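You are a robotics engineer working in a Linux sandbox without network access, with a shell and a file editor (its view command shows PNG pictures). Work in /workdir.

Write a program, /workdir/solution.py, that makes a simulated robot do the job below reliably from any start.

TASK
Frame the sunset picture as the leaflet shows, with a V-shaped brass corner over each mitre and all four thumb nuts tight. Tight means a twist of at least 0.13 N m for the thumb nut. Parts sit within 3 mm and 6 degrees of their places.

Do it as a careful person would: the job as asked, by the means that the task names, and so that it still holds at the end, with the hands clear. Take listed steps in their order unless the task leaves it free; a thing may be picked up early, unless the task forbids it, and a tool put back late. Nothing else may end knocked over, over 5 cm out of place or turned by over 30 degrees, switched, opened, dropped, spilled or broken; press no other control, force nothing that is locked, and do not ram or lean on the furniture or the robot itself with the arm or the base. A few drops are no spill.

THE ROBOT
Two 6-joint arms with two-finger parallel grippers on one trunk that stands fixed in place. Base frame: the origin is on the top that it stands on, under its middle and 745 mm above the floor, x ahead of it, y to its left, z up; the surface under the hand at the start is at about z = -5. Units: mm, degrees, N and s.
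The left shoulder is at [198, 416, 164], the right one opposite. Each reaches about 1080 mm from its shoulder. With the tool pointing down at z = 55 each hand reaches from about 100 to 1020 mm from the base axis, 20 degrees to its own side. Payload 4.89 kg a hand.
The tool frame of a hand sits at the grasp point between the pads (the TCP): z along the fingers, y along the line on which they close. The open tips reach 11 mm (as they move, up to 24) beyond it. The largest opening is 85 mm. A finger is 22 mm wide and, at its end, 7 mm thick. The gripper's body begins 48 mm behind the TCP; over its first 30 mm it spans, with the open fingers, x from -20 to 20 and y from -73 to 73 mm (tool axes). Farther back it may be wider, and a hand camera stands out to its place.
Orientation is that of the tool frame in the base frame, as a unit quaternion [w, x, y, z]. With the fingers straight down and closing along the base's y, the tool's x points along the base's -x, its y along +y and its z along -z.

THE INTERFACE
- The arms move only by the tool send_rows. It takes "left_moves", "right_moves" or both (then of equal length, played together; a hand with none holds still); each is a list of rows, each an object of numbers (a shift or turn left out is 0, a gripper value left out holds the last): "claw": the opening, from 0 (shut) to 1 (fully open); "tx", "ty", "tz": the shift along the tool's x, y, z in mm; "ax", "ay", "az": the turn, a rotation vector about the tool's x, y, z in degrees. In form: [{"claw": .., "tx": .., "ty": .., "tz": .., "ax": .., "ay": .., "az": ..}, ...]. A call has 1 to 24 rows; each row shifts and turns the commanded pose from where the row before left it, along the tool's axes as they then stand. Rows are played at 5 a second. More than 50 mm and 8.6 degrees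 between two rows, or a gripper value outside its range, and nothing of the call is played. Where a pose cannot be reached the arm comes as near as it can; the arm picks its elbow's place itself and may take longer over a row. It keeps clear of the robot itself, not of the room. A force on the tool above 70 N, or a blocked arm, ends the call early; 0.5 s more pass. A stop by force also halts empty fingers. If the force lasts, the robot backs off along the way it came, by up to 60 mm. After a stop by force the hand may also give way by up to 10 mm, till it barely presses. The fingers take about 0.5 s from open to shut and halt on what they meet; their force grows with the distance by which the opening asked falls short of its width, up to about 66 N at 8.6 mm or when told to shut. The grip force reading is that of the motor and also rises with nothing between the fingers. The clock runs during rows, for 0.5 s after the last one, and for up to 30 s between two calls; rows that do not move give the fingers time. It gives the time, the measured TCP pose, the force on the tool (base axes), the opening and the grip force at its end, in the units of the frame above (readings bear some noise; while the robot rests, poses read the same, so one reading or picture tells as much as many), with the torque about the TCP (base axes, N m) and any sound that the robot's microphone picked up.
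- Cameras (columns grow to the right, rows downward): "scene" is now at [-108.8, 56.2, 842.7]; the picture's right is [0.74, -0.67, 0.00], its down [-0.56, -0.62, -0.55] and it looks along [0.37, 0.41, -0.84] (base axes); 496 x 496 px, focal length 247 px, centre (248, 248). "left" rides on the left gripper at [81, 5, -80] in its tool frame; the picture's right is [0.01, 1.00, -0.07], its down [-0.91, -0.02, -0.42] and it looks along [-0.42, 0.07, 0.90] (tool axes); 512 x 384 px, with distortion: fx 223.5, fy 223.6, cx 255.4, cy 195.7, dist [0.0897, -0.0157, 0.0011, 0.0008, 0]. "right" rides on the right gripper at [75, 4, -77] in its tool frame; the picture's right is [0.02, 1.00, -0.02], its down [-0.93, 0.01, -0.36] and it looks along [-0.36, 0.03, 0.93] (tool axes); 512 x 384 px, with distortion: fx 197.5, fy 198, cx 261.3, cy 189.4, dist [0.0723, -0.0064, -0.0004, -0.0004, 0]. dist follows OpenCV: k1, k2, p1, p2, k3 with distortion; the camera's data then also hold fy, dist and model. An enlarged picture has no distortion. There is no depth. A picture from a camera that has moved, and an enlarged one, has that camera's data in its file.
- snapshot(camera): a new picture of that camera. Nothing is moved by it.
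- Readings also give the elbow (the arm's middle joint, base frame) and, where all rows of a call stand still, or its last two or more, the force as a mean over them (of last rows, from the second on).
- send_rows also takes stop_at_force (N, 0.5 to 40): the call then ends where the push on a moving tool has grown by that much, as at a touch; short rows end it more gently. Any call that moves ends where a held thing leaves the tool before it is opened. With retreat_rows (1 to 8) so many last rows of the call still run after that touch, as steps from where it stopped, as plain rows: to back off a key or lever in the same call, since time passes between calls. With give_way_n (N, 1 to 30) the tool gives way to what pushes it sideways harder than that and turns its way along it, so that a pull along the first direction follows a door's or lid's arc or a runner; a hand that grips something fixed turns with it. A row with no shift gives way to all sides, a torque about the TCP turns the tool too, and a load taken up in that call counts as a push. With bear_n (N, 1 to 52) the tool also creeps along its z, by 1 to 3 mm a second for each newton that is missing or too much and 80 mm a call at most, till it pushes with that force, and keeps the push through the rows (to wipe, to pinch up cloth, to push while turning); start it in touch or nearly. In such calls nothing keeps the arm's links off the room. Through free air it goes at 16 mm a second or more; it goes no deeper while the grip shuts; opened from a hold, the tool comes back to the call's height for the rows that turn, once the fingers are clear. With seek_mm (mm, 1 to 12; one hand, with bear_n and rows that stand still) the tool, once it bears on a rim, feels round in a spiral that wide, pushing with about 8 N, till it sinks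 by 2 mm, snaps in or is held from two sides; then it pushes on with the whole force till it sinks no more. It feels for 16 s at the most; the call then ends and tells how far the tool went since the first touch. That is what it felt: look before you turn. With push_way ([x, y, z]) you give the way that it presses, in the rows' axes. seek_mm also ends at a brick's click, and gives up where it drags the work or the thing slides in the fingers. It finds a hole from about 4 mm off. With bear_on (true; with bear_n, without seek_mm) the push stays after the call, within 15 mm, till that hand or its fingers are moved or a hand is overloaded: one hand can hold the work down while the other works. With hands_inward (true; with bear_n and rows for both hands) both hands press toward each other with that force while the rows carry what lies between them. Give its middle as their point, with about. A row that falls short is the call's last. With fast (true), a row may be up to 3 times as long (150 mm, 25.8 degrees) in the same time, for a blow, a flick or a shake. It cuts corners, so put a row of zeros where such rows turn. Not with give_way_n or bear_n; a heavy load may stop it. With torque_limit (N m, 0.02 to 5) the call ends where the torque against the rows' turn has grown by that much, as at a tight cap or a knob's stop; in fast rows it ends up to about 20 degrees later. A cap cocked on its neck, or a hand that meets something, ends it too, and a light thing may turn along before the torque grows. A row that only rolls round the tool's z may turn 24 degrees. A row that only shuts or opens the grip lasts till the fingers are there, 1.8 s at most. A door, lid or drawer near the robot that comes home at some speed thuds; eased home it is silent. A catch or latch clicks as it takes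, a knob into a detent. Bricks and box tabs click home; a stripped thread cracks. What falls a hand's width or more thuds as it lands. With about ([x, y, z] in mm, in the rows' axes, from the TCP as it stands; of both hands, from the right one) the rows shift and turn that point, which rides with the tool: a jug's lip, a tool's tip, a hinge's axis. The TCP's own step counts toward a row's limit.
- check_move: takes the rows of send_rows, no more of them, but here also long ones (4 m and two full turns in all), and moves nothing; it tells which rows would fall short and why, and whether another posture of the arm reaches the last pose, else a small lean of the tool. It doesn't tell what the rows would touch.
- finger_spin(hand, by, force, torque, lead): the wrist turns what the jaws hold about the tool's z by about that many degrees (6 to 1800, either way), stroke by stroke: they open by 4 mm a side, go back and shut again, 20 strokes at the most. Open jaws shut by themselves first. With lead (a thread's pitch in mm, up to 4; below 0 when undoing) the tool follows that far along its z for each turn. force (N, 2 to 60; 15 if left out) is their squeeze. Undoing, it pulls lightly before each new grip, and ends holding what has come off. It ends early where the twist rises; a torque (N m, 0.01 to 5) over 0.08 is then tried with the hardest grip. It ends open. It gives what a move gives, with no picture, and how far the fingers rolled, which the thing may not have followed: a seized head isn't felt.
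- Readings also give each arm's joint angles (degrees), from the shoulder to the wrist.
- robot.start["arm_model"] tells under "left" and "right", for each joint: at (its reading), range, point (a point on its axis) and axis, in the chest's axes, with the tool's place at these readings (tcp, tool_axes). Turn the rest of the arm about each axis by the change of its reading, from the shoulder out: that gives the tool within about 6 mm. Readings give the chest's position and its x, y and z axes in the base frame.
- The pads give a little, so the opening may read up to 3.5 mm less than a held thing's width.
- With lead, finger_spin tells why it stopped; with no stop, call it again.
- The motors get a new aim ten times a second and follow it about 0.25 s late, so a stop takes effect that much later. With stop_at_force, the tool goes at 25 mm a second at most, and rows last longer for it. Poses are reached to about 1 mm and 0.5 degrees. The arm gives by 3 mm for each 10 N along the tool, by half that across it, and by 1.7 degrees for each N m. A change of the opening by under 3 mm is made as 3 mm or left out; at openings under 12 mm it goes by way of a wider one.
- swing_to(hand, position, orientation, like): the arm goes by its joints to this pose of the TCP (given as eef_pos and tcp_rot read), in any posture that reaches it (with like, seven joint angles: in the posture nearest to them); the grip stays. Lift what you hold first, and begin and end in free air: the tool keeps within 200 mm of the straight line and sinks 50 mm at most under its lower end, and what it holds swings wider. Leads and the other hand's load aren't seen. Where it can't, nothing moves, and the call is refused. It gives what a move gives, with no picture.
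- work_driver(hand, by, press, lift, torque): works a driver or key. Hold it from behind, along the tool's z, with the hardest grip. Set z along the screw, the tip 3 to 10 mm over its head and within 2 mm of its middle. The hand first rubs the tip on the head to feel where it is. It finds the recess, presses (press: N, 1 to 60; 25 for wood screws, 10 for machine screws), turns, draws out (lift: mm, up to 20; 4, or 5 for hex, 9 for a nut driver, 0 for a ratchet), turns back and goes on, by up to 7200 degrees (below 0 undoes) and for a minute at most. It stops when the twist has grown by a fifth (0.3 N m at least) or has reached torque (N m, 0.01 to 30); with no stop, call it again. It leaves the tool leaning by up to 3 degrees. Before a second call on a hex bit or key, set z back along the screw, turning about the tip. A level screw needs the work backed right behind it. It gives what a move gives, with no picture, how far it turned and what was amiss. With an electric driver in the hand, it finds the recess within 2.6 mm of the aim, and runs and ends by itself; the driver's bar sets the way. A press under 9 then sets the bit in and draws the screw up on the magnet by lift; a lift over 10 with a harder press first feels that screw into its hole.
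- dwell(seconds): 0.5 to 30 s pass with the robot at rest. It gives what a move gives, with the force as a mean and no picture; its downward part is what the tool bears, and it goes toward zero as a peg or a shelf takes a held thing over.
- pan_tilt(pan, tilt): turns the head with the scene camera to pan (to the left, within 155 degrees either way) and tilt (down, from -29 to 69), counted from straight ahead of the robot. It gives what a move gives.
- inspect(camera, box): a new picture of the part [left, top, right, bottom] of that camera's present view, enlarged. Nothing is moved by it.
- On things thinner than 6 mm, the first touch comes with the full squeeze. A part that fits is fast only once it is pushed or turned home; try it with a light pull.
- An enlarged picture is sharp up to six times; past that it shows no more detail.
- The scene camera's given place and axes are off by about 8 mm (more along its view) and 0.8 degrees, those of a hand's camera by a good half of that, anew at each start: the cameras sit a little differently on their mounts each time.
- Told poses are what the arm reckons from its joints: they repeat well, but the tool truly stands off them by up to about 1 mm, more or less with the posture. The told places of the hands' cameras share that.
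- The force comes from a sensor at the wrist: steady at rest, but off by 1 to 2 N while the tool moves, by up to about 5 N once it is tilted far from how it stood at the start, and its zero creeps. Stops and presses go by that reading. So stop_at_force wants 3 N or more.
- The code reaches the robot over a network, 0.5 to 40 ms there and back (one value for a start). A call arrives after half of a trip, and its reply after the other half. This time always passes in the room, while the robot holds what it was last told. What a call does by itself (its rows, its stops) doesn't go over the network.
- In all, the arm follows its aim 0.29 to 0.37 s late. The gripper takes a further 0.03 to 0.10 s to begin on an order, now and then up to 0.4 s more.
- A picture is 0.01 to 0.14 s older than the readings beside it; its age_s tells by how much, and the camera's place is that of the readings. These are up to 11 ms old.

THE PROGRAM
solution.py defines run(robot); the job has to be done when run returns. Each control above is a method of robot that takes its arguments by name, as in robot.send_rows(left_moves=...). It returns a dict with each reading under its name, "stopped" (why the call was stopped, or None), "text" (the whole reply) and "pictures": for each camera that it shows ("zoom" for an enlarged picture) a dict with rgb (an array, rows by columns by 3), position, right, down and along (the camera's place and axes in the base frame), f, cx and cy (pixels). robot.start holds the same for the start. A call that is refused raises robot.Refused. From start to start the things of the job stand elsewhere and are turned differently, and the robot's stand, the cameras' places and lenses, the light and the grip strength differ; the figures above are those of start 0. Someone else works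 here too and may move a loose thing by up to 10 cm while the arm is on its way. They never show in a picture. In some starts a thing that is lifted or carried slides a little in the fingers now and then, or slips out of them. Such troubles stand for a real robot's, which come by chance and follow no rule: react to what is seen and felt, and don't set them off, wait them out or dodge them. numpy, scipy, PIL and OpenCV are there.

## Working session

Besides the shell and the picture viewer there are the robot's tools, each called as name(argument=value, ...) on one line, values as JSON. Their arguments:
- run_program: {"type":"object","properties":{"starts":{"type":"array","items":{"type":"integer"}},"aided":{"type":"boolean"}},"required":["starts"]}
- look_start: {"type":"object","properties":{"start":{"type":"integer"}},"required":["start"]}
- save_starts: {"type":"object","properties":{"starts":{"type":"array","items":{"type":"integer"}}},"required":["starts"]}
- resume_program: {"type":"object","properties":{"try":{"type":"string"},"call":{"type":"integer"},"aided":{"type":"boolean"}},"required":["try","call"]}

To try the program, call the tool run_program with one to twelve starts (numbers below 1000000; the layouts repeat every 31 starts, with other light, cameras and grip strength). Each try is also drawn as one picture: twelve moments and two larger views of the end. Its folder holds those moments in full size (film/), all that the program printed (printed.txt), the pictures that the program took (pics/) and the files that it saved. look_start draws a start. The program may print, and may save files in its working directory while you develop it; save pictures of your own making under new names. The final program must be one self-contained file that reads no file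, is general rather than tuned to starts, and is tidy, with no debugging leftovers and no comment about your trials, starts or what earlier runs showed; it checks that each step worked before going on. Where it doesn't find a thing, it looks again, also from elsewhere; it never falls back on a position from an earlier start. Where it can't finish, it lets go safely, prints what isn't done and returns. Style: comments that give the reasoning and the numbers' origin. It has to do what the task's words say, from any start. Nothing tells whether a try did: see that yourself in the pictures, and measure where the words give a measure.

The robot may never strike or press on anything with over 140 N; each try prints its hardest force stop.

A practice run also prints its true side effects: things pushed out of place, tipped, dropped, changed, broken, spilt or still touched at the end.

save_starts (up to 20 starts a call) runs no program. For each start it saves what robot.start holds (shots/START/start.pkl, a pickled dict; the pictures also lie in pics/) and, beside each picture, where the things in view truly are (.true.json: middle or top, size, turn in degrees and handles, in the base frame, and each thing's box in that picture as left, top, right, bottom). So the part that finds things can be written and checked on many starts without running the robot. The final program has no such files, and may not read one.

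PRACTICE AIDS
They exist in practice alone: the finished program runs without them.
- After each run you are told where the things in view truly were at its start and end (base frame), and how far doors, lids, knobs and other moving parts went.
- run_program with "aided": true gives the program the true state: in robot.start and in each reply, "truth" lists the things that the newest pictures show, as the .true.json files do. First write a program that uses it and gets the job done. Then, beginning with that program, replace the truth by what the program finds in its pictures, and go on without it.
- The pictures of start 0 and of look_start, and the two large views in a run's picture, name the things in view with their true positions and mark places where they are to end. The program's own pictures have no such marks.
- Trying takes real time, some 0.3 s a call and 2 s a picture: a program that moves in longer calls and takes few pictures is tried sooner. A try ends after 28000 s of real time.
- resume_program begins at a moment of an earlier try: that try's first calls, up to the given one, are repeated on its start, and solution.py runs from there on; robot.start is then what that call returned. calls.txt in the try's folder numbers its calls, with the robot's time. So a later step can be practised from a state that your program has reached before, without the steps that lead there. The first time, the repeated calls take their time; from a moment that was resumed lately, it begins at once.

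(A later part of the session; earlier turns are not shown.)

```bash
cd /workdir && cat src/i_flat.py
```

```text
# ---------------------------------------------------------------------------------------------------------------------
# The parts that lie flat: they are taken from above and lowered straight onto their seats

CLEARLY = 0.85  # of the edges of a part that lies as it should, at least this share fits
HOVER = 55.0  # a carried part's underside over the panel, clear of the studs
UNDER = 5.0  # the tips reach this far under spacer and mount, for a safe hold; these drop the last bit between the pins
ENGAGED = 6.2  # a nut's height over its seat when its thread meets the stud's; on top of the stud it is 9.5


def grip_width(part):
    return {**BAR, 'corner': 2 * LEG_HALF, 'nut': 2 * NUT_RADIUS}.get(part.kind, RAIL_OUT + RAIL_IN) * part.scale


def grips_of(part, lean):
    """The tool's poses on a part, each with a cost. Near a base or the leaflet the tool has to lean; it does so about
    the line on which the fingers close, and by 30 degrees at most toward the camera, which would get too low."""
    s, kind, width = part.scale, part.kind, grip_width(part)
    if kind in BAR:  # across a side, best the middle of a long one
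        low, (a, b) = -UNDER, np.array(SHEET) * s - width / 2
        places = [(turn('z', yaw) @ shift(x, b), abs(x) / 20) for yaw in (0, 180) for x in (0, -30, 30)]
        places += [(turn('z', yaw) @ shift(y=a), 3) for yaw in (90, 270)]
    elif kind in RAIL_HALF:  # by its lip, so that the inner finger stays over the pane
        low = (RAIL_HEIGHT - RAIL_LIP) * s + 1.5
        places = [(shift(x, (RAIL_OUT - RAIL_IN) / 2 * s), abs(x) / 5) for x in (0, -20, 20)]
    elif kind == 'corner':  # across a leg
        low, out = -0.3, LEG_HALF * s + 17 + abs(lean) / 10
        places = [(lying(-out, 0, 0, 180), 0), (lying(0, -out, 0, 270), 0)]
    else:
        low, places = 3.5, [(turn('z', yaw), 0) for yaw in range(0, 180, 45)]
    grips = []
    for (place, cost), yaw, angle in itertools.product(places, (0, 180), {lean, -lean} - {-45}):
        sin, cos = np.sin(np.radians(angle)), np.cos(np.radians(angle))  # the 22 mm wide tips then hold with a corner
        tips = shift(-11 * cos * angle / 45, 0, low + 11 * abs(sin)) @ turn('y', angle)
        hidden = 3 * (kind == 'corner' and yaw == 180)  # the knee then lies behind the fingers, for the camera
        hidden += max(0, -angle) / 8 * (kind != 'nut')  # and a low camera sees little of part and panel
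        grips.append((place @ turn('z', yaw) @ tips @ shift(z=tip_reach(width)) @ DOWN, cost + hidden + lean / 3))
    return grips


def hand_room(cell, part, tool, opening):
    """How near the fingers (22 mm wide, 7 mm thick at the end, then spreading) and the camera get to other parts. What
    the part lies on does not count: the tips stop on that."""
    profile = [(0, 0), (7, 0), (9, 10), (12, 22), (16, 36), (28, 48), (38, 62), (63 - opening / 2, 81)]
    fingers = [(x, side * (opening / 2 + out), tip_reach(opening) - up)
               for x in (-11, -4, 4, 11) for side in (-1, 1) for out, up in profile]
    points = apply(tool, np.r_[fingers, box_corners((60, -34, -124), (108, 39, -76))])
    points[:, 2] = np.maximum(points[:, 2], part.pose[2, 3] + 4)
    return min(other.distance(points).min() for other in [cell.panel, *cell.parts] if other is not part)


def is_covered(cell, arm, part, tool):
    """Whether the frame stands between the hand's camera and a part."""
    ray = np.linspace(part.centre, (tool @ arm.mount)[:3, 3], 30)
    return any(other.distance(ray).min() < 5 for other in cell.seated(*RAIL_HALF))


def plan_flat(cell, part):
    """The arm, grip and seat for a part, chosen so that the others of its kind can also get to a seat; or None.

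    Room beyond 12 mm earns nothing, so a plain grip by the arm that is at work wins wherever it will do."""
    seats = cell.free_seats(part.kind)
    parts = [part, *(other for other in cell.loose(part.kind) if other is not part)][:len(seats)]
    best = {}
    for lean in (0, 15, 30, 45):
        for arm in cell.arms:
            putting = {}  # a round nut gives the same few tool poses again and again

            def put_ease(seat):
                tool = cell.panel.pose @ seat @ grip
                key = (tool.round(1) + 0).tobytes()
                if key not in putting:
                    putting[key] = cell.ease(arm, [tool, shift(z=45) @ tool], apply(inverse(grip), part.hull()))
                return putting[key]

            for grip, cost in grips_of(part, lean):
                cost += 2 * (arm is not cell.working)
                for i, each in enumerate(parts):
                    tool = each.pose @ grip
                    take = min(cell.ease(arm, [tool, shift(z=70) @ tool]), 4 * hand_room(cell, each, tool, grip_width(each) + 10))
                    blind = 3 * is_covered(cell, arm, each, shift(z=16) @ tool)
                    for j, turns in enumerate(seats if take > 0 else []):
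                        seat = max(turns, key=put_ease)
                        mark = min(take, put_ease(seat), 12) + 0.01 * (take + put_ease(seat)) - cost - blind
                        if put_ease(seat) > 0 and mark > best.get((i, j), [-99])[0]:
                            best[i, j] = mark, arm, grip, seat
        orders = [order for order in itertools.permutations(range(len(seats)), len(parts)) if (0, order[0]) in best]
        marks = {order: [best.get(pair, [-50])[0] for pair in enumerate(order)] for order in orders}
        order = max(orders, key=lambda order: sum(marks[order]), default=None)
        if order and min(marks[order]) > 12 - (lean + 15) / 3:  # more lean could not do better
            break
    if not order:
        return None
    log('plan', part.kind, best[0, order[0]][1].name, 'lean', round(tilt_of(best[0, order[0]][2])), np.array(marks[order]))
    return best[0, order[0]][1:]


def measure_part(cell, arm, part, pictures, spread, reaches):
    """Refines a lying part's pose from pictures, the last one just taken. Returns the share of its edges that fit."""
    if part.kind in ('corner', 'nut'):
        pictures = [cell.enlarge(arm, pictures[-1], part.bodies(), 10)]
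    if part.kind == 'nut':  # the gleams and shades on its dome are stronger than its edge, so only the material counts
        pictures[0].rgb = np.dstack([100 * brassiness(tones_of(cell, pictures[0]))] * 3)
    tip = spread if part.kind in BAR and len(pictures) > 1 else 1e-3  # these lie on bars, and may have tipped off one
    height = spread / 4 if part.kind == 'corner' else tip  # their rest is 11 to 13 mm high
    pose, share = fit_pose(pictures, part.outline, part.pose,
                           (spread, spread, height, tip, tip, 1e-3 if part.kind == 'nut' else spread), reaches)
    log('measure', part.kind, six_of(inverse(part.pose) @ pose), share)
    part.pose = pose
    return share


def look_closely(cell, arm, part):
    """Finds a part anew from straight above; someone may have moved it since it was last seen. Returns the share of its
    edges that fit."""
    two = part.kind in BAR or part.kind in cell.astray  # two views tell the height
    for _ in range(3):
        pictures = []
        for aside in (-45, 45) if two else (0,):
            pictures += cell.view(arm, part.centre + aside * part.pose[:3, 0], 240)
        others = [other.centre for other in cell.loose(part.kind) if other is not part]
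        found = [(mark / np.hypot(80, np.linalg.norm(seen.centre - part.centre)), seen)
                 for mark, seen in detect(cell, pictures, part.kind, part.centre)
                 if not any(np.linalg.norm((seen.centre - other)[:2]) < 12 for other in others)]
        if not found:
            break
        seen = best_first(found)[0][1]
        if np.linalg.norm((seen.centre - part.centre)[:2]) < 20:
            part.pose = seen.pose
            share = measure_part(cell, arm, seen, pictures, 4, (8, 5, 3, 1.5) if part.kind in BAR else (4, 2.5, 1.5))
            if share > (0.5 if part.kind in BAR or not two else CLEARLY):
                part.pose = seen.pose
            return share
        cell.mistaken.append((part.kind, part.pose[:2, 3]))
        part.pose, part.doubted = seen.pose, False
    raise cell.forget(part, 'is not where it seemed to be')


def take_flat(cell, arm, part, grip):
    """Takes a part, keeping an eye on it till the fingers are just above it."""
    width = grip_width(part)
    above, opening = {'corner': (25, 85), 'nut': (35, 50)}.get(part.kind, (50, width + 30))

    def watch(part, least):
        if not is_covered(cell, arm, part, arm.pose) and measure_part(cell, arm, part, [cell.look(arm)], 2, (3, 1.5, 1)) < least:
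            raise Trouble(f'the {part.kind} has moved')

    cell.travel(arm, shift(z=above) @ part.pose @ grip, opening)
    watch(part, 0.5)
    tool, under = part.pose @ grip, UNDER * (part.kind in BAR)
    arm.line(shift(z=16 + under) @ tool, opening=width + 10)
    watch(copy.copy(part), 0.35)  # the fingers now hide too much of it for a measurement
    if arm.lower(tool, step=4):
        if arm.pose[2, 3] > tool[2, 3] + under + 2.5:
            raise Trouble(f'the fingers met something beside the {part.kind}')
        arm.line(shift(z=0.3) @ arm.aim)
    grip = grip @ shift(*(inverse(tool) @ arm.pose)[:3, 3] * [1, 0, 1])  # the fingers centre the part
    take_up(cell, arm, part, width)
    arm.hold = grip


def from_tool(arm, picture):
    """The picture with its camera placed in the tool's frame, in which a held part stands still."""
    picture, back = copy.copy(picture), inverse(arm.pose)
    picture.pose, picture.hidden = back @ picture.pose, [apply(back, body) for body in picture.hidden]
    return picture


def centre_on_stud(cell, arm, picture, seat):
    """Rails and corners have play, so the aim is taken at the stud itself: a flat top 3 mm wide, with a 1 mm chamfer."""
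    tip = pose = cell.panel.pose @ shift(*seat[:2, 3], STUD[2] * cell.scale)
    close = cell.enlarge(arm, picture, tip[:3, 3], 8)
    rings = (circle(0, 0, 0, 1.5, count=24) + circle(0, 0, -1, 2.5, count=40)).scaled(cell.scale)
    for steps in (np.arange(-3.5, 3.6, 0.25), np.arange(-0.3, 0.31, 0.1)):
        support, pose = best_supported([close], rings, [pose @ shift(x, y) for x in steps for y in steps])
    log('stud', (pose - tip)[:2, 3], support)
    DEBUG.append(('stud', close.call, tip, pose))
    if support > 0.3:
        cell.set_panel(shift(*(pose - tip)[:2, 3]) @ cell.panel.pose)


def measure_hold(arm, part, pictures):
    """Finds how a part lies in the fingers. The pads fix it across them, but thin card may droop; and if the edges don't
    fit, it has slid down or swung between them."""
    fingers, droop = shift(z=tip_reach(arm.opening) - 3), 1.0 if part.kind in BAR else 0.1
    outline = {'nut': part.outline, 'corner': Outline(*part.outline.columns()[:3])}.get(part.kind, part.outline.solid())
    turns = (1e-3,) * 3 if part.kind == 'nut' else (droop, 0.15, 0.15)
    pose, share = fit_pose(pictures, outline, inverse(arm.hold), (0.5, 0.3, 0.2, *turns), (2.5, 1.5, 1), fingers)
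    if share < 0.9 and part.kind != 'nut':
        guesses = [fingers @ turn('y', a) @ turn('x', b * droop) @ inverse(arm.hold @ fingers)
                   for a in range(-10, 11, 5) for b in (-8, 0, 8)]
        fits = [fit_pose(pictures[-1:], outline, guess, (1, 0.3, 2, 4 * droop, 3, 0.2), (5, 3, 2, 1.5, 1), fingers)
                for guess in guesses]
        pose, share = max([(pose, share)] + [(slid, fit - 0.07) for slid, fit in fits], key=lambda pair: pair[1])
    log('in hand', six_of(inverse(fingers) @ pose @ arm.hold @ fingers), share)
    if share < 0.55:
        raise Trouble(f'the {part.kind} has shifted in the fingers')
    arm.hold = inverse(pose)


def aim_flat(cell, arm, part, seat):
    """Carries a part over its seat, measuring the panel and the part in the fingers on the way."""
    hover, small, held = shift(z=HOVER * cell.scale - seat[2, 3]) @ seat @ arm.hold, part.kind in ('corner', 'nut'), []
    camera = (hover @ arm.mount)[:3, 3]
    sight = (camera - hover[:3, 2] * (camera[2] - STUD[2] * cell.scale) / hover[2, 2])[:2]

    def look_at(place):
        stops = [cell.panel.pose @ shift(*share * (place - sight)) @ hover for share in (1, 0.7, 0.4, 0)]
        cell.travel(arm, next((stop for stop in stops if cell.ease(arm, [stop], arm.load) > 8), stops[-1]))
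        part.pose = arm.pose @ inverse(arm.hold)
        picture = cell.look(arm)
        held.append(from_tool(arm, cell.enlarge(arm, picture, part.bodies(), 8) if small else picture))
        picture.hidden += part.bodies()
        return picture

    # The hand first stops where its camera looks at the middle of the panel, and so sees edges all round.
    for least in (0.72, 0.55):
        pictures = [look_at(np.clip(sight, (-65, -40), (65, 40))), look_at(seat[:2, 3] if small else sight)]
        if measure_panel(cell, pictures, cell.panel.pose, (3, 2, 1.5), least):
            break
        find_panel_again(cell, arm)
    else:
        raise Trouble('the back panel cannot be measured')
    if small:
        centre_on_stud(cell, arm, pictures[1], seat)
    cell.travel(arm, cell.panel.pose @ hover)
    measure_hold(arm, part, held[-2:])


def set_in(cell, arm, part, seat):
    """Lowers a part onto its pins or its stud, and lets go once it is down. Returns how much too high it seemed then."""
    s, place = cell.scale, cell.panel.pose @ seat
    goal = shift(z=ENGAGED * s * (part.kind == 'nut')) @ place @ arm.hold
    if part.kind in RAIL_HALF:
        # A rail goes down 7 mm outside its place and then in between its neighbours, before the pins reach its holes.
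        out = 7 * place[:3, 1]
        arm.line(shift(*out + [0, 0, (STUD[2] + 3) * s]) @ goal)
        if not arm.lower(shift(*out + [0, 0, 16.5 * s]) @ goal):
            arm.play([shift(*share * out + [0, 0, 16.5 * s]) @ goal for share in (0.7, 0.4, 0.2, 0, 0)])
    else:
        arm.settle(shift(z=(STUD[2] + 3) * s - seat[2, 3]) @ place @ arm.hold)
    arm.lower(shift(z=-2) @ goal, step=2.5)
    log('short', arm.pose[2, 3] - goal[2, 3], arm.force)
    force, home = 4 if part.kind in (*BAR, 'nut') else 9, goal[2, 3] + UNDER * (part.kind in BAR)
    if arm.pose[2, 3] > home + 0.8:  # heights are known to about 1 mm
        ease_home(arm, home + 1.8, force)
    # On top of its stud a nut is 3 mm too high; on their pins a corner is 5 mm and the others 13 or more. Less than that
    # comes of a slide in the fingers.
    high = arm.pose[2, 3] - home
    if high > {'nut': 1.8, 'corner': 3.8}.get(part.kind, 6):
        raise Trouble(f'the {part.kind} does not go down')
    arm.held = None
    arm.grip(grip_width(part) + 24)  # a part may cling to a pad: at this width the pins strip it off
    note_seated(cell, part, seat)
    arm.rise(35)
    return high


def is_on_seat(cell, arm, part):
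    """Sees from above whether a rail or a corner is on its seat. A glare may hide it, so it gets a second look."""
    for point in (cell.panel.pose[:3, 3], part.centre):
        pictures = cell.view(arm, point, 230)
        if not measure_panel(cell, pictures, cell.panel.pose, (6, 3, 1.5)):
            pictures = find_panel_again(cell, arm)
        pose, share = fit_pose(pictures, part.outline.solid(), part.pose, (1, 1, 1e-3, 1e-3, 1e-3, 1), (3, 2), tolerance=1.2)
        log('seat', part.kind, six_of(inverse(part.pose) @ pose)[[0, 1, 5]], share)
        if share > 0.45:
            return True
    return False


def choose_flat(cell, kind):
    """A loose part of this kind, measured and lying as it should, and the plan for it."""
    if cell.attempt > 1:
        cell.astray.add(kind)
    if not cell.loose(kind):
        take_stock(cell, survey(cell))
    if not cell.loose(kind):
        raise Trouble(f'no {kind} is in sight')
    part = cell.loose(kind)[0]
    for _ in range(6):
        plan = plan_flat(cell, part)
        cell.change_to(plan[0] if plan else min(cell.arms, key=lambda arm: abs(np.linalg.norm(part.centre - arm.chain.base) - 450)))
        share = look_closely(cell, cell.working, part)
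        fallen = kind in cell.astray and kind not in BAR and (share < CLEARLY or part.doubted)
        if share < 0.5 and not fallen:
            raise cell.forget(part, 'is not where it seemed to be')
        plan = None if fallen else plan_flat(cell, part)
        if plan:
            part.doubted = True
            return part, plan
        rescue(cell, part)
        part.doubted = False
    raise cell.forget(part, 'cannot be brought to lie as it should')


def put_flat(cell, kind):
    part, (arm, grip, seat) = choose_flat(cell, kind)
    cell.change_to(arm)
    take_flat(cell, arm, part, grip)
    aim_flat(cell, arm, part, seat)
    high = set_in(cell, arm, part, seat)
    if kind in (*RAIL_HALF, 'corner'):
        top = shift(-PIN_GAP / 2 * part.scale, 0, BRASS * part.scale) if kind == 'corner' else shift(0, 8, RAIL_HEIGHT * part.scale)
        if not is_on_seat(cell, arm, part) or high > 1.8 and feel(cell, part.pose @ top) > 2:
            cell.parts.insert(0, cell.parts.pop())
            part.seat = None
            cell.astray.add(kind)
            raise Trouble(f'the {kind} is not down on its seat')


def put_card(cell, kind):
    """Spacer or mount. The side that was held went down by feel; the far one could still hang on a pin."""
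    if not cell.seated(kind):
        put_flat(cell, kind)
    part = cell.seated(kind)[0]
    a, b = (np.array(SHEET) - BAR[kind] / 2) * cell.scale
    hand = apply(inverse(part.pose), cell.working.pose[:3, 3])[:2]
    check_sheet(cell, part, sorted([(0, b), (0, -b), (a, 0), (-a, 0)], key=lambda place: hand @ place)[:2])
```

```bash
cd /workdir && cat src/j_nuts.py src/k_fallen.py src/z_main.py
```

```text
# ---------------------------------------------------------------------------------------------------------------------
# Tightening the nuts

# Single readings of the twist scatter by 0.03 N m, so means count: the more readings, the nearer their mean may be to the
# 0.13 asked. From about 0.2 on, weak fingers slip or the whole frame turns.
TIGHT = ((2, 0.32), (4, 0.24), (8, 0.19), (12, 0.17))


def over_stud(cell, place):
    """The tool on a stud's axis. With the tips 3.5 mm over the brass, the pads cover the nut on its whole way down."""
    return shift(*place[:3, 3]) @ shift(z=3.5 + tip_reach(2 * NUT_RADIUS * cell.scale)) @ DOWN


def stroke_range(cell, arm, tool, room=3):
    """The widest range of the last joint in which the hand can turn about the tool's axis, or None if that is small."""
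    joints = arm.chain.solve(lying(*tool[:3, 3], cell.heading(arm, tool[:3, 3])) @ DOWN)
    if joints is None or 3 * arm.chain.slack(joints) < room:
        return None
    runs = [[]]
    for angle in range(-165, 166, 15):
        joints[5] = arm.chain.roll_sign * angle
        if cell.clearance(arm, joints, parked=True) > room + 5:
            runs[-1].append(angle)
        else:
            runs.append([])
    run = max(runs, key=len)
    return (run[0], run[-1]) if len(run) > 7 else None


def twist(arm, width, room, force):
    """Turns on with about this grip force, 2 degrees at a time. True once the nut is tight, False if it runs freely."""
    zeros, twists = [], []
    for _ in range(4):
        arm.play([arm.aim])
        zeros.append(arm.torque[2])
    for squeeze in (2.5, 5.5, 9):  # no harder than need be: hard pads chatter on the knurl, which shakes the frame along
        arm.grip(width - squeeze)
        if arm.reading('grip_force') > force:
            break
    for _ in range(int(room / 2)):
        arm.play([arm.aim @ turn('z', 2)] * 2)
        twists.append(arm.torque[2] - np.mean(zeros))
        if any(len(twists) >= count and np.mean(twists[-count:]) > enough for count, enough in TIGHT):
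            log('twists', squeeze, arm.reading('grip_force'), np.array(twists))
            return True
        if len(twists) >= 16 and np.mean(twists[-8:]) < 0.04:
            break
    log('twists', squeeze, arm.reading('grip_force'), np.array(twists))
    return False


def tighten(cell, nut):
    """Runs a nut down in strokes with a light grip, and then tightens it. It has about 8 turns to go."""
    width, tool = grip_width(nut), over_stud(cell, nut.pose)
    ranges = [(arm, stroke_range(cell, arm, tool)) for arm in cell.arms]
    arm, span = next((pair for pair in ranges if pair[1]), (None, None))
    if arm is None:
        raise Trouble('neither hand can turn this nut')
    cell.change_to(arm)
    joints = arm.chain.solve(lying(*tool[:3, 3], cell.heading(arm, tool[:3, 3])) @ DOWN)
    joints[5] = arm.chain.roll_sign * np.clip(arm.chain.roll_sign * arm.joints[5], *span)
    tool = arm.chain.forward(joints)
    cell.travel(arm, shift(z=30) @ tool, opening=width + 10)
    if arm.lower(tool, step=4) and arm.pose[2, 3] > tool[2, 3] + 2:
        raise Trouble('the fingers met something beside the nut')
    turned, force = 0, 33
    while turned < 12 * 360 and not nut.done:
        arm.roll(span[0], advance=round(arm.aim[2, 3] - tool[2, 3], 1))
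        arm.grip(width - 2.5)
        if abs(arm.opening - width) > 1.7:
            raise cell.forget(nut, 'has left its stud')
        stiff = arm.roll(span[1], advance=1.2, torque_limit=0.08)  # the advance presses the nut into its thread
        turned += arm.chain.roll_sign * arm.joints[5] - span[0]
        log('stroke', round(turned), stiff, arm.opening, arm.force, arm.torque[2])
        arm.grip(width + 8)
        if stiff:
            arm.roll(span[0], advance=round(arm.aim[2, 3] - tool[2, 3], 1))
            nut.done, force = twist(arm, width, min(span[1] - span[0], 80), force), force + 8
            turned += arm.chain.roll_sign * arm.joints[5] - span[0]
            arm.grip(width + 8)
    arm.rise(45)
    if not nut.done:
        raise Trouble('the nut does not get tight')


def slide_frame(cell):
    """Slides the frame by one of its rails, if a stud stands so close to a base that no hand can turn a nut on it."""
    studs = [turns[0] for turns in cell.free_seats('nut')] + [nut.seat for nut in cell.seated('nut') if not nut.done]

    @functools.lru_cache(maxsize=None)
    def workable(x, y, z, room):
        return any(stroke_range(cell, arm, over_stud(cell, shift(x, y, z)), room) for arm in cell.arms)

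    def all_workable(pose, room, grid):
        return all(workable(*np.round((pose @ stud)[:2, 3] / grid) * grid, round((pose @ stud)[2, 3]), room) for stud in studs)

    pictures = find_panel_again(cell, cell.working)  # it may have turned along with the last nut
    if all_workable(cell.panel.pose, 6, 1):
        return
    start = cell.panel.pose
    mat = Map(pictures, [likeness(tones_of(cell, picture), MAT) for picture in pictures], *search_area(cell, 0, start[:3, 3]), 4)
    things = mat.points[(mat.values < 0.5) & (cell.panel.distance(mat.points, axes=2) > 15)]
    moves = []
    for x, y, yaw in itertools.product(range(-140, 141, 10), range(-140, 141, 10), range(-24, 25, 8)):
        moves.append((np.hypot(x, y) + abs(yaw), start @ lying(x, y, 0, yaw)))
    plans = []
    for cost, goal in sorted(moves, key=lambda move: move[0]):
        if plans and cost > -best_first(plans)[0][0]:
            break
        if all_workable(goal, 14, 5):
            swept = np.min([Part('panel', between(start, goal, share), cell.scale).distance(things, axes=2)
                            for share in (0.25, 0.5, 0.75, 1)], axis=0)
            for arm, rail in itertools.product(cell.arms, cell.seated(*RAIL_HALF)):
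                for grip, extra in grips_of(rail, 0)[:2]:
                    if cell.ease(arm, [pose @ rail.seat @ grip for pose in (shift(z=40) @ start, start, goal)]) > 8:
                        extra += 20 * (arm is not cell.working) + 2 * (rail.kind == 'short rail')
                        plans.append((-cost - extra - 4 * np.sum(swept < 10), arm, rail, grip, goal))
    if not plans:
        raise Trouble('there is no place for the frame at which all its nuts can be turned')
    _, arm, rail, grip, goal = best_first(plans)[0]
    log('slide', best_first(plans)[0][0], arm.name, rail.kind, six_of(inverse(start) @ goal))
    cell.change_to(arm)
    hold, width = rail.seat @ grip, grip_width(rail)
    cell.travel(arm, shift(z=25) @ start @ hold, opening=width + 10)
    if arm.lower(start @ hold) and arm.pose[2, 3] > (start @ hold)[2, 3] + 2.5:
        raise Trouble('the fingers met something beside the rail')
    arm.grip(0)
    hold, count = inverse(start) @ arm.aim, int(max(apart(start, goal)[0] / 4, apart(start, goal)[1] / 2)) + 1
    arm.play([between(start, goal, (i + 1) / count) @ hold for i in range(count)], stop_at_force=25)
    log('slid', arm.force, arm.torque)
    cell.set_panel(lying(*(arm.pose @ inverse(hold))[:2, 3], start[2, 3], yaw_of(arm.pose @ inverse(hold))))
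    arm.grip(width + 8)
    arm.rise(40)
    find_panel_again(cell, arm)
    if not all_workable(cell.panel.pose, 6, 1):
        raise Trouble('the frame did not slide far enough')


def screw_on(cell):
    slide_frame(cell)
    if all(nut.done for nut in cell.seated('nut')):
        put_flat(cell, 'nut')
    tighten(cell, cell.seated('nut')[-1])


# ---------------------------------------------------------------------------------------------------------------------
# Parts that have fallen, or lie where they cannot be taken. They are brought to a clear place and turned right side up.

WIDER = 17.0  # the fingers' opening beyond a part's width: a rail that leans on its lip is 8 mm wider
NUT_LEANS = (50, -30)  # of the tool, before and after it turns a nut; farther toward the camera, that would touch the mat


def upright_tool(frame, height, opening):
    """The tool pointing down a frame's z axis, with its tips at this height."""
    return frame @ shift(z=height + tip_reach(opening)) @ DOWN


def clear_spot(cell, arm, part):
    """A bare place on the mat for a part, with room for the leaning hand that may have to turn it over there."""
    half = part.boxes[..., :2].max((0, 1)) - part.boxes[..., :2].mean((0, 1)) + (20, 35)
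    needed = ground_grid(np.eye(4), *(np.arange(-h, h, 5) for h in half)).reshape(-1, 3)
    leans = [np.eye(4)] + [turn('y', angle) for angle in NUT_LEANS] * (part.kind == 'nut')
    if part.kind in RAIL_HALF:
        needed = np.r_[needed, ground_grid(np.eye(4), np.arange(-30, 31, 5), np.arange(-160, -40, 5)).reshape(-1, 3)]
        leans += [turn('x', 60), turn('x', -38)]
    tools = [upright_tool(shift(z=20) @ lean, 0, 0) for lean in leans]
    pictures = cell.view(arm, part.centre, 420) + cell.view(arm, apply(cell.leaflet, [*KIT[:2], 0]), 420)
    mat = Map(pictures, [likeness(tones_of(cell, picture), MAT) for picture in pictures], *search_area(cell, 0, None), 5)
    for other in (cell.panel, *cell.parts):
        mat.values[other.distance(mat.points, axes=2) < 8] = 1 if other is part else -3
    mat.values -= np.float32(np.linalg.norm(mat.points - cell.panel.centre, axis=2) / 2e4)  # near the frame, if all else is equal
    spots = [spot for yaw in range(0, 360, 15) for spot in mat.slide(needed, NOTHING, [yaw], 0.7)[:12]]
    for mark, spot in best_first(spots):
        if (cell.ease(arm, [spot @ tool for tool in tools]) > 12
                and min(hand_room(cell, part, spot @ tool, 20) for tool in tools) > 5):
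            log('spot', P(spot), mark)
            return spot
    raise Trouble(f'there is no clear place for the {part.kind}')


def rough_grips(cell, part, pose, leans=(0, 15, 30)):
    """(mark, arm, tool) of the grips on a part whose pose is only roughly known: wide, and down to what it lies on."""
    deeper, grips = (RAIL_HEIGHT - RAIL_LIP) * (part.kind in RAIL_HALF), []
    for arm, lean in itertools.product(cell.arms, leans):
        for grip, cost in grips_of(part, lean):
            tool = shift(z=-deeper) @ pose @ grip
            ease = cell.ease(arm, [tool, shift(z=60) @ tool])
            if ease > 0:
                room = hand_room(cell, part, tool, grip_width(part) + WIDER)
                grips.append((min(room, 4) + (min(ease, 12) - 12 - cost - 2 * (arm is not cell.working)) / 10, arm, tool))
    return best_first(grips)


def shove(cell, part):
    """Draws a part away from what keeps the fingers off it, pressing on its top: the pads grip better than the mat."""
    def room(way):
        points = apply(shift(*way) @ part.pose, part.hull()[part.hull()[:, 2] > 0])
        return np.min([other.distance(points) for other in (cell.panel, *cell.parts) if other is not part], 0).clip(None, 25).mean()

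    top = shift(*apply(part.pose, np.r_[part.boxes[0].mean(0)[:2], part.boxes[0, 1, 2]]))
    ways = [apply(turn('z', angle + 10 * cell.attempt), [30, 0, 0]) for angle in range(0, 360, 30)]
    for way in sorted(ways, key=lambda way: -room(way / 3) - room(way)):
        start = top @ lying(*way / 8, np.degrees(np.arctan2(way[1], way[0])))
        arm, tools = fingertips(cell, [start, shift(*way) @ start], (90, 270))
        if tools:
            log('shove', way)
            cell.travel(arm, shift(z=40) @ tools[0], opening=0)
            arm.lower(shift(z=-25) @ tools[0], force=3)
            arm.play([shift(*share * way - [0, 0, 1]) @ arm.aim for share in np.linspace(0, 1, 9)], stop_at_force=20)
            arm.rise(45)
            part.pose = shift(*way) @ part.pose
            return
    raise cell.forget(part, 'is out of reach')


def straddle(cell, arm, part, tool):
    """Lowers the fingers on either side of a part till they touch what it lies on, and shuts them. Returns its width."""
    cell.travel(arm, shift(z=50) @ tool, opening=grip_width(part) + WIDER)
    if arm.lower(shift(z=-10) @ tool, force=3, step=4):
        arm.line(shift(z=0.5 if part.kind == 'corner' else 1.5) @ arm.aim)
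    arm.line(shift(z=tip_reach(grip_width(part)) - tip_reach(arm.opening)) @ arm.aim)
    arm.grip(0)
    log('straddle', part.kind, arm.opening / part.scale, apply(arm.pose, [0, 0, tip_reach(arm.opening)])[2] - cell.table)
    return arm.opening / part.scale


def roll_rail(cell, arm, part, width):
    """Rolls a fallen rail one step nearer to standing. Its width between the pads tells how it lies: on its top (26 mm),
    from where it goes onto its outer side (22), and from there over its foot till it leans on its lip (34)."""
    s, middle = part.scale, lying(*arm.aim[:2, 3], cell.table, yaw_of(arm.aim @ DOWN))
    arm.grip(width * s + 8)
    heights = []
    for side in (-1, 1):
        tool = upright_tool(middle @ shift(y=side * (width * s / 2 + 3)), 0, 0)
        arm.line(shift(z=tool[2, 3] + 38 - arm.aim[2, 3]) @ arm.aim)
        arm.play([shift(z=38) @ tool] * 3, opening=0)
        arm.lower(shift(z=2) @ tool, force=3)
        heights.append(arm.pose[2, 3] - tool[2, 3])
    arm.rise(40)
    log('sides', np.array(heights))
    on_side, leaning = width < 24, width > 29
    flip = turn('z', 180 * ((heights[0] > heights[1]) == on_side))
    middle = middle @ flip  # it is to roll toward -y: to its high side, but from its outer side to the low one
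    if leaning:  # the open tips press on either side of its ridge and roll it about the foot's edge, 9 mm off the middle
        cell.travel(arm, upright_tool(middle @ shift(z=35) @ turn('x', -8) @ flip, 0, 13), opening=13)
        arm.lower(shift(z=-25) @ arm.aim, force=3, step=2)
        edge = middle @ shift(y=-9 * s)
        arm.play([shift(z=-1.5) @ edge @ turn('x', angle) @ inverse(edge) @ arm.aim for angle in range(0, 46, 3)])
        log('rolled', arm.force)
        arm.play([shift(z=1.5) @ arm.aim, arm.aim @ shift(z=-4), arm.aim @ shift(z=-10)])
        part.pose = middle @ turn('z', 180) @ shift(y=5)
    else:  # it is held by the flange that stands up, and set on its edge, tipped 6 degrees past its balance
        aside, height, thickness, angle = (7, 15, RAIL_LIP, 59) if on_side else (-7, 15, 12, 54)
        tool = upright_tool(middle @ shift(y=aside * s), height * s, thickness)
        cell.travel(arm, shift(z=25) @ tool @ flip, opening=thickness + 14)
        arm.lower(tool @ flip)
        take_up(cell, arm, part, thickness * s)
        goal = upright_tool(cell.spot @ shift(z=45) @ turn('x', angle), 0, thickness) @ flip
        cell.travel(arm, goal)
        arm.lower(shift(z=-38) @ goal, force=3)
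        log('tipped', arm.pose[2, 3] - goal[2, 3] + 45)
        arm.held, part.pose = None, cell.spot
        cell.parts.insert(0, part)
        arm.grip(max(arm.opening + 4, 13))
        arm.line(arm.aim @ shift(z=-25), 4)
    arm.rise(50)


def turn_nut(cell, arm, part, width):
    """Turns a nut from its side by a quarter turn, or from an end by two, about the line on which the fingers close."""
    s, middle = part.scale, lying(*arm.aim[:2, 3], cell.table, yaw_of(arm.aim @ DOWN))
    if abs(width - 2 * NUT_RADIUS) > 1:
        raise Trouble('the fingers are not square to the nut')
    take_up(cell, arm, part, width * s)
    set_down(cell, arm, part, upright_tool(cell.spot, 0, width))
    arm.rise(40)
    height = feel(cell, cell.spot @ shift(z=8)) + 8
    for _ in range(1 if height > 16.2 * s else 2 * part.doubted):
        # The pads take it with their lower corner, so that they clear the mat at either lean.
        centre = cell.spot @ shift(z=height / 2)
        tools = [upright_tool(centre @ turn('y', angle) @ shift(x=-4), -3, width) for angle in NUT_LEANS]
        cell.travel(arm, shift(z=25) @ tools[0], opening=width + 14)
        arm.lower(tools[0], force=3)
        arm.line(shift(z=0.5) @ arm.aim)
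        take_up(cell, arm, part, width * s)
        set_down(cell, arm, part, tools[1])
        arm.rise(30)
        height = 2 * NUT_RADIUS * s


def set_down(cell, arm, part, tool):
    cell.travel(arm, shift(z=30) @ tool)
    arm.lower(shift(z=-6) @ tool, force=3)
    arm.held, part.pose = None, arm.pose @ inverse(arm.hold)
    part.pose = lying(*part.pose[:2, 3], cell.table, yaw_of(part.pose))
    cell.parts.insert(0, part)
    arm.play([arm.aim] * 3, opening=arm.opening + 4)
    arm.grip(arm.opening + 10)


def rescue(cell, part):
    """One step toward a part's lying free and right side up; after each it has to be looked at anew."""
    there = cell.spot is not None and np.linalg.norm((part.centre - cell.spot[:3, 3])[:2]) < 50
    grips = rough_grips(cell, part, part.pose, (0,) if there else (0, 15, 30))
    log('rescue', part.kind, there, grips and grips[0][0])
    if not grips or grips[0][0] < -2 or part.kind in BAR:
        return shove(cell, part)
    _, arm, tool = grips[0]
    cell.change_to(arm)
    spot = cell.spot if there else clear_spot(cell, arm, part)
    width = straddle(cell, arm, part, tool)
    if not 0.65 < width * part.scale / grip_width(part) < 1.4:
        arm.grip(arm.opening + 10)
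        arm.rise(50)
        return shove(cell, part)
    if there and part.kind in RAIL_HALF:
        return roll_rail(cell, arm, part, width)
    if there and part.kind == 'nut':
        return turn_nut(cell, arm, part, width)
    tips = apply(arm.aim, [0, 0, tip_reach(arm.opening)])
    take_up(cell, arm, part, arm.opening)
    cell.spot = spot
    set_down(cell, arm, part, spot @ inverse(lying(*tips, yaw_of(tool @ DOWN))) @ shift(z=-40) @ arm.aim)
    arm.rise(45)

# ---------------------------------------------------------------------------------------------------------------------
# The job

ATTEMPTS = 6
STEPS = [('finding the kit', get_ready), ('measuring the right camera', call_in_right),
         ('the picture', lay_sheet, 'picture'), ('finding the pane', look_at_pane),
         ('the spacer', put_card, 'spacer'), ('the window mount', put_card, 'mount'), ('the pane', lay_sheet, 'pane'),
         *[('a long rail', put_flat, 'long rail')] * 2, *[('a short rail', put_flat, 'short rail')] * 2,
         ('bringing the studs within reach', slide_frame),
         *[('a brass corner', put_flat, 'corner')] * 4, *[('a thumb nut', screw_on)] * 4]


def carry_out(cell, name, step, *arguments):
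    """Tries a step until it works; after each failure the hand is emptied and lifted. True if it worked."""
    for cell.attempt in range(ATTEMPTS):
        try:
            step(cell, *arguments)
            print(f'Done: {name}.')
            return True
        except Trouble as trouble:
            print(f'Trouble with {name}: {trouble}.')
        for _ in range(2):  # the part may slip while it is being put back
            try:
                let_go(cell, cell.working)
                break
            except Trouble as trouble:
                print(f'Trouble letting go: {trouble}.')
    return False


def run(robot):
    cell = Cell(robot)
    for index, step in enumerate(STEPS):
        if not carry_out(cell, *step):
            print('Not done: ' + ', '.join(name for name, *_ in STEPS[index:]) + '.')
            break
    carry_out(cell, 'taking the hands clear', lambda cell: cell.park(cell.working))
```

```bash
cd /workdir && cat dev/sim.py dev/devlib.py dev/tail.py dev/ev.py
```

```text
# kinematic dry run of the whole job with perfect perception: python3 dev/sim.py layouts...
exec(open('/workdir/dev/lay.py').read()); exec(open('/workdir/src/z_main.py').read())
ATTEMPTS = 2
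class Fake:
    class Refused(Exception): pass
    def __init__(self, n):
        self.world = W = mk(n); self.start = dict(W.robot.start); self.n = n; self.width = 0; self.rows = 0; self.worst = {}; self.step = ''; self.strokes = 0
        self.size = ([t['size'] for t in W.things if 'leaflet' in t['name']] or [[430, 196, 270]])[0]; W.leaflet_half = self.size[0] / 2
        self.q, self.aim = {}, {}
        for a in (W.left, W.right): self.aim[a.name] = a.pose; self.q[a.name] = a.chain.follow(a.pose, a.joints)
        self.open = dict(left=85, right=85)
    def note(self, key, v):
        if v < self.worst.get(key, (999,))[0]: self.worst[key] = (round(v), self.step)
    def send_rows(self, left_moves=None, right_moves=None, **kw):
        h = 'left' if left_moves else 'right'; W = self.world; a = getattr(W, h); b = W.other(a); c = a.chain; stopped = None
        theirs = b.chain.spheres(self.q[b.name])
        for row in left_moves or right_moves:
            self.rows += 1; self.aim[h] = self.aim[h] @ motion([row.get(k, 0) for k in ('tx', 'ty', 'tz', 'ax', 'ay', 'az')])
            if 'claw' in row: self.open[h] = max(85 * row['claw'], self.width)
            q = c.follow(self.aim[h], self.q[h])
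            if q is None or (q < c.range[:, 0]).any() or (q > c.range[:, 1]).any() or q[2] > 158.8 or q[1] < -58: self.aim[h] = c.forward(self.q[h]); stopped = f'limit {q}'; break
            self.q[h] = q; S = c.spheres(q)
            self.note('leaflet', np.min(W.leaflet_distance(S) - c.radii))
            for p in W.loose('picture', 'pane'): self.note('sheet', np.min((p.distance(S) - c.radii)[c.swings & (c.link < 5)]))
            self.note('arm', np.min(np.linalg.norm(S[:, None] - theirs, axis=2) - c.radii[:, None] - b.chain.radii))
        if 'torque_limit' in kw: stopped = 'asked'
        T = self.aim[h]; x, y, z, w = Rotation.from_matrix(T[:3, :3]).as_quat(); j = np.zeros(7); j[c.used] = self.q[h]
        return {'stopped': stopped, 'text': '', 'time': self.rows / 5, h + '_eef_pos': T[:3, 3], h + '_tcp_rot': [w, x, y, z], h + '_joint angles': j, h + '_opening': self.open[h], h + '_grip_force': 50}
    def snapshot(self, camera): return {'pictures': {camera: None}}
class Picture:
    def __init__(self, *a, **k): self.hidden = []; self.told = self.pose = np.eye(4); self.place = np.array([0, 5000 * (-1) ** FLIP, 0]); self.call = 0
Cell.overview = Cell.look = lambda self, arm: Picture(); Cell.enlarge = lambda *a: Picture(); Cell.arm_bodies = lambda *a: []
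_view = Cell.view
def view(self, arm, point, *a):
    r = _view(self, arm, point, *a)
    if not r: R.blind.append(R.step + arm.name[0])
    return r
Cell.view = view
def leaflet_places(cell, pictures): return [(1, R.world.leaflet.copy())]
def fit_leaflet(pictures, pose): return pose, R.world.leaflet_half, 1
def candidates(cell, pictures, kind, near=None, *a):
    if not pictures: return []
    if kind == 'panel': return [(1, (cell.panel or R.world.panel).pose)]
    if kind == 'rack': return [(1, R.rack)]
    return [(1, p.pose) for p in R.world.loose(kind)]
def picture_candidates(cell, pictures, near=None): return [(1, p.pose) for p in R.world.loose('picture')] if pictures else []
def fit_edges(pictures, at, start, *a, **k): n = np.array(start, float); n[10] = R.world.scale; return n, 1
def fit_pose(pictures, outline, pose, *a, **k): return pose, float(len(pictures) > 0)
def climb(p, o, pose, *a): return 1, pose
def feel_sheet(*a, f=feel_sheet): return 0 * f(*a)
def tones_of(*a): return np.zeros((2, 2, 3))
def sample(p, im, points): return np.ones((*points.shape[:2], 3) if points.shape[1] > 20 else points.shape[:2]), np.ones(points.shape[:2], bool)
def likeness(t, r): return t
_lap = look_at_picture
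def look_at_picture(cell, arm):
    p = _lap(cell, arm); cell.parts = [q for q in cell.parts if q.kind != 'pane'] + [Part('pane', R.world.loose('pane')[0].pose, cell.scale)]; return p
def foot_corner(*a): return None
def centre_on_stud(*a): pass
def twist(*a): return True
class Map:
    def __init__(self, pictures, images, frame, half, step):
        self.points = ground_grid(frame, *(np.arange(-h, h, step) for h in half)); d = [p.distance(self.points, axes=2) for p in R.world.parts]
        d += [box_distance(self.points[..., :2] - a.chain.base[:2], -100, 100) for a in (R.world.left, R.world.right)]
        d += [box_distance(apply(inverse(lying(*t['centre'], t['yaw'])), self.points)[..., :2], -np.array(t['size'][:2]) / 2, np.array(t['size'][:2]) / 2) for t in R.world.things if any(w in t['name'] for w in ('rest', 'rack', 'leaflet'))]
        self.values = np.min(d, 0) > 0
_take_up, _tighten, _note = take_up, tighten, note_seated
def take_up(cell, arm, part, width, opening):
    R.width = width; R.world.parts.remove(min(R.world.loose(part.kind), key=lambda p: np.linalg.norm(p.centre - part.centre))); _take_up(cell, arm, part, width, opening); R.width = 0
def tighten(cell, nut): R.width = grip_width(nut); _tighten(cell, nut); R.width = 0
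def print(text):
    if 'Trouble' in text: R.troubles.append(R.step + text[text.index(':'):])
def dry(n, flip=0, last=99):
    global R, FLIP, cell
    FLIP = flip % 2; R = Fake(n); R.troubles, R.blind = [], []; t = time.time(); LOG.clear()
    a, b = R.world.loose('picture', 'pane'); R.rack = lying(*(a.centre + b.centre)[:2] / 2, R.world.table, yaw_of(a.pose))
    if flip // 2: a.kind, b.kind = b.kind, a.kind
    have = {k: len(R.world.loose(k)) for k in ORDER}; cell = Cell(R); missing = ''
    for i, step in enumerate(STEPS[:last]):
        R.step = str(i); k = step[2] if len(step) > 2 else 'nut' if 'nut' in step[0] else None
        if k and not R.world.loose(k): missing += k[0]; continue
        if not carry_out(cell, *step): R.troubles.append('FAILED'); break
    R.step = 'end'; carry_out(cell, 'x', lambda cell: cell.park(cell.working))
    plans = [l.split() for l in LOG if ' plan ' in l][1::2]
    builtins.print(n, f'{time.time() - t:.0f}s', R.rows // 5, *[f'{k}={v[0]}@{v[1]}' for k, v in R.worst.items()], ''.join(w[w.index('lean') - 1][0] + w[w.index('lean') + 1].strip('0')[:1] for w in plans),
                   [l.split('plans ')[1][2:].split(',')[0] for l in LOG if 'plans ' in l], 'slide' * any('slid' in l for l in LOG), missing and 'missing ' + missing, R.blind or '', list(dict.fromkeys(R.troubles)) or '', flush=True)
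if sys.argv[0].endswith('sim.py'):
    for n in sys.argv[1:]:
        try: dry(int(n) % 31, int(n) // 31)
        except Exception: builtins.print(n, traceback.format_exc()[-160:].replace("\n", " "))

import pickle, os, time, traceback, builtins
np.set_printoptions(suppress=True, precision=2, linewidth=200)
TRACE = []; CALLS = [0]; TRUTH = {}; DEBUG = []; START = [None]; NOW = [0]; LOG = []; T0 = time.time()
def log(*a):
    LOG.append(' '.join([f'[{CALLS[0]} {NOW[0]:.0f}s]'] + [str(round(float(x), 2) if isinstance(x, (float, np.floating)) else x) for x in a]))
    if LOGFILE: open('log.txt', 'a').write(LOG[-1] + '\n')
LOGFILE = False
_call = Cell.call
def call(self, name, **kw):
    CALLS[0] += 1
    r = _call(self, name, **kw); NOW[0] = r.get('time', NOW[0])
    if r.get('truth'): TRUTH['now'] = r['truth']
    TRACE.append(dict(call=CALLS[0], name=name, args=kw, **{k: v for k, v in r.items() if k != 'pictures'}))
    for line in r.get('text', '').split('\n'):
        if any(w in line.lower() for w in ('sound', 'heard', 'left the', 'slid', 'short', 'thud', 'crack', 'click')): log('   TEXT', line[:200])
    return r
Cell.call = call
def P(pose): return np.r_[pose[:3, 3], yaw_of(pose), tilt_of(pose)].round(1)
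def save(cell, name):
    part = lambda p: {k: v for k, v in p.__dict__.items() if not k.startswith('nominal')}
    state = dict(cell={k: v for k, v in cell.__dict__.items() if k not in ('parts', 'left', 'right', 'panel', 'robot', 'working', 'readings')}, parts=[part(p) for p in cell.parts], panel=part(cell.panel) if cell.panel else None,
                 readings={k: v for k, v in cell.readings.items() if k not in ('pictures', 'truth')}, working=cell.working.name,
                 arms={a.name: {k: v for k, v in a.__dict__.items() if k not in ('cell', 'chain')} for a in (cell.left, cell.right)}, calls=CALLS[0], start=START[0])
    pickle.dump(state, open(f'state_{name}.pkl', 'wb'))
def load(robot, path):
    state = pickle.load(open(path, 'rb'))
    class Fake: start = state['start']
    cell = Cell(Fake); cell.robot = robot; START[0] = state['start']
    cell.__dict__.update(state['cell']); cell.readings.update(state['readings']); cell.readings.update(robot and robot.start or {}); cell.working = getattr(cell, state['working'])
    def part(d):
        p = Part(d['kind'], d['pose'], d['scale']); p.__dict__.update(d); return p
    cell.parts = [part(d) for d in state['parts']]; cell.panel = part(state['panel']) if state['panel'] else None
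    for a in (cell.left, cell.right): a.__dict__.update(state['arms'][a.name])
    CALLS[0] = state['calls']
    return cell
NAMES = {'frame back panel': 'panel', 'sunset picture': 'picture', 'black spacer': 'spacer', 'cream window mount': 'mount', 'clear pane': 'pane',
         'long frame rail': 'long rail', 'short frame rail': 'short rail', 'brass corner': 'corner', 'thumb nut': 'nut'}
def truth_pose(t, s):
    k = NAMES[t['name']]; T = lying(*t['centre'], t['yaw'])
    if k == 'panel': return T @ shift(z=(13 - 24.25) * s)
    if k in ('picture', 'pane') and t['tilt'] > 45: return T @ turn('x', 90) @ shift(z=-1.5 * s)
    if k in THICKNESS: return T @ shift(z=-THICKNESS[k] / 2 * s)
    if k in RAIL_HALF: return T @ turn('z', 180) @ shift(0, -3 * s, -11 * s)
    if k == 'corner': return T @ turn('z', 180) @ shift(17.5 * s, 17.5 * s, -2 * s)
    return T @ shift(z=-6.75 * s)
def from_truth(cell, things):
    s = [t for t in things if t['name'] == 'frame back panel'][0]['size'][0] / 238
    cell.scale = s
    for t in things:
        if t['name'] in NAMES:
            p = Part(NAMES[t['name']], truth_pose(t, s), s)
            if p.kind == 'panel': cell.panel = p
            else: cell.parts.append(p)
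        if t['name'] == 'framing leaflet': cell.leaflet = lying(*t['centre'][:2], t['foot_top_z'][0], t['yaw'] + 90) @ shift(-t['size'][1] / 2)
FITS = []; PICS = []
def pack(p): return dict({k: v for k, v in p.__dict__.items() if k not in ('clear', 'grain')}, rgb=cv2.imencode('.jpg', p.rgb.astype(np.uint8), [cv2.IMWRITE_JPEG_QUALITY, 97, cv2.IMWRITE_JPEG_SAMPLING_FACTOR, cv2.IMWRITE_JPEG_SAMPLING_FACTOR_444])[1])
def unpack(d):
    p = Picture.__new__(Picture); p.__dict__.update(d); p.rgb = cv2.imdecode(d['rgb'], 1).astype(np.float32); return p
_fit_pose = fit_pose
def fit_pose(pictures, outline, pose, spread, reaches=(4, 2, 1), frame=None, hidden=(), tolerance=0.7):
    r = _fit_pose(pictures, outline, pose, spread, reaches, frame, hidden, tolerance)
    if LOGFILE: FITS.append(dict(call=CALLS[0], pictures=[pack(p) for p in pictures], outline=outline.columns(), pose=pose, spread=spread, reaches=reaches, frame=frame, hidden=hidden, tolerance=tolerance, result=r))
    return r
_init = Picture.__init__
def init(self, *a, **k):
    _init(self, *a, **k); self.call = CALLS[0]; self.truth = TRUTH.get('now')
    if LOGFILE: PICS.append(self)
Picture.__init__ = init
def dump():
    pickle.dump(TRACE, open('trace.pkl', 'wb'))
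    pickle.dump(dict(fits=FITS, debug=DEBUG), open('fits.pkl', 'wb')); pickle.dump([pack(p) for p in PICS], open('pics.pkl', 'wb'))

def print(text):
    log(text)
    if not text.startswith('Done'): builtins.print(f'[{CALLS[0]}]', text[:150], flush=True)
def run(robot):
    global LOGFILE
    LOGFILE = True; index = -1
    try:
        if RESUME: cell = load(robot, f'/workdir/runs/{RESUME[0]}/state_{RESUME[1]}.pkl')
        else: cell = Cell(robot); START[0] = dict(robot.start, pictures={k: dict(v, rgb=None) for k, v in robot.start['pictures'].items()})
        for index, step in list(enumerate(STEPS))[RESUME[1] if RESUME else 0:LAST]:
            save(cell, index); log('STEP', index, step[0])
            if not carry_out(cell, *step): print(f'NOT DONE from step {index}'); break
        else: save(cell, index + 1); log('STEP', index + 1)
        if cell.panel: cell.attempt = 0; cell.view(cell.working, cell.panel.pose[:3, 3], 230); log('final panel', P(cell.panel.pose), cell.scale)
        carry_out(cell, 'taking the hands clear', lambda cell: cell.park(cell.working))
    except Exception: builtins.print(traceback.format_exc()[-700:])
    builtins.print(f'end step {index} sim {NOW[0]:.0f} real {time.time() - T0:.0f}')
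    dump()
# python3 dev/ev.py 031 : final errors of each part against its seat, from the newest truth that shows it
__name__ = 'x'
exec(open('/workdir/dev/off.py').read())
for run in sorted(glob.glob(f'/workdir/runs/{sys.argv[1]}*')):
    if not os.path.exists(run + '/trace.pkl'): print(run, 'no trace'); continue
    T = pickle.load(open(run + '/trace.pkl', 'rb')); L = open(run + '/log.txt').read().split('\n')
    shots = [t for t in T if t.get('truth') and t['name'] == 'snapshot']
    if not shots: print(run, 'unaided'); continue
    things = shots[-1]['truth']; panel = [t for t in things if 'panel' in t['name']]
    if not panel: print(run, 'no panel'); continue
    s = panel[0]['size'][0] / 238; base = truth_pose(panel[0], s); out = []; good = 0
    for t in things:
        k = NAMES.get(t['name'])
        if k in ORDER:
            rel = inverse(base) @ truth_pose(t, s)
            d, a = min((apart(seat, rel) for turns in seats_of(k, s) for seat in turns), key=lambda x: x[0] + x[1] / 2)
            if d < 2.5 and (a < 4 or k == 'nut') and t['tilt'] % 180 < 3: good += 1
            else: out.append(f"{k} {d:.0f}/{a:.0f}/{t['tilt']}")
    print(os.path.basename(run), 'layout', int(run.split('start')[1]) % 31, 'good', good, 'off', out[:4], 'troubles', sum('Trouble' in l for l in L), 'sim', T[-1].get('time'))
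```

```bash
cd /workdir && for k in "long rail" "short rail" corner nut spacer mount; do echo -n "$k: "; cat runs/035*/log.txt runs/034*/log.txt | grep "\] measure $k" | awk '{print $NF}' | sort -n | awk '{a[NR]=$1} END{print NR, a[1],a[2],a[3],a[int(NR*0.05)],a[int(NR*0.1)],a[int(NR*0.25)],a[int(NR*0.5)]}'; done
```

```text
long rail: 89 0.41 0.47 0.52 0.65 0.77 0.91 0.96
short rail: 66 0.18 0.24 0.27 0.27 0.81 0.92 0.98
corner: 115 0.44 0.72 0.73 0.91 0.94 0.98 1.0
nut: 110 0.0 0.19 0.41 0.5 0.58 0.73 0.85
spacer: 60 0.72 0.74 0.77 0.77 0.79 0.82 0.89
mount: 48 0.82 0.86 0.86 0.86 0.9 0.99 1.0
```

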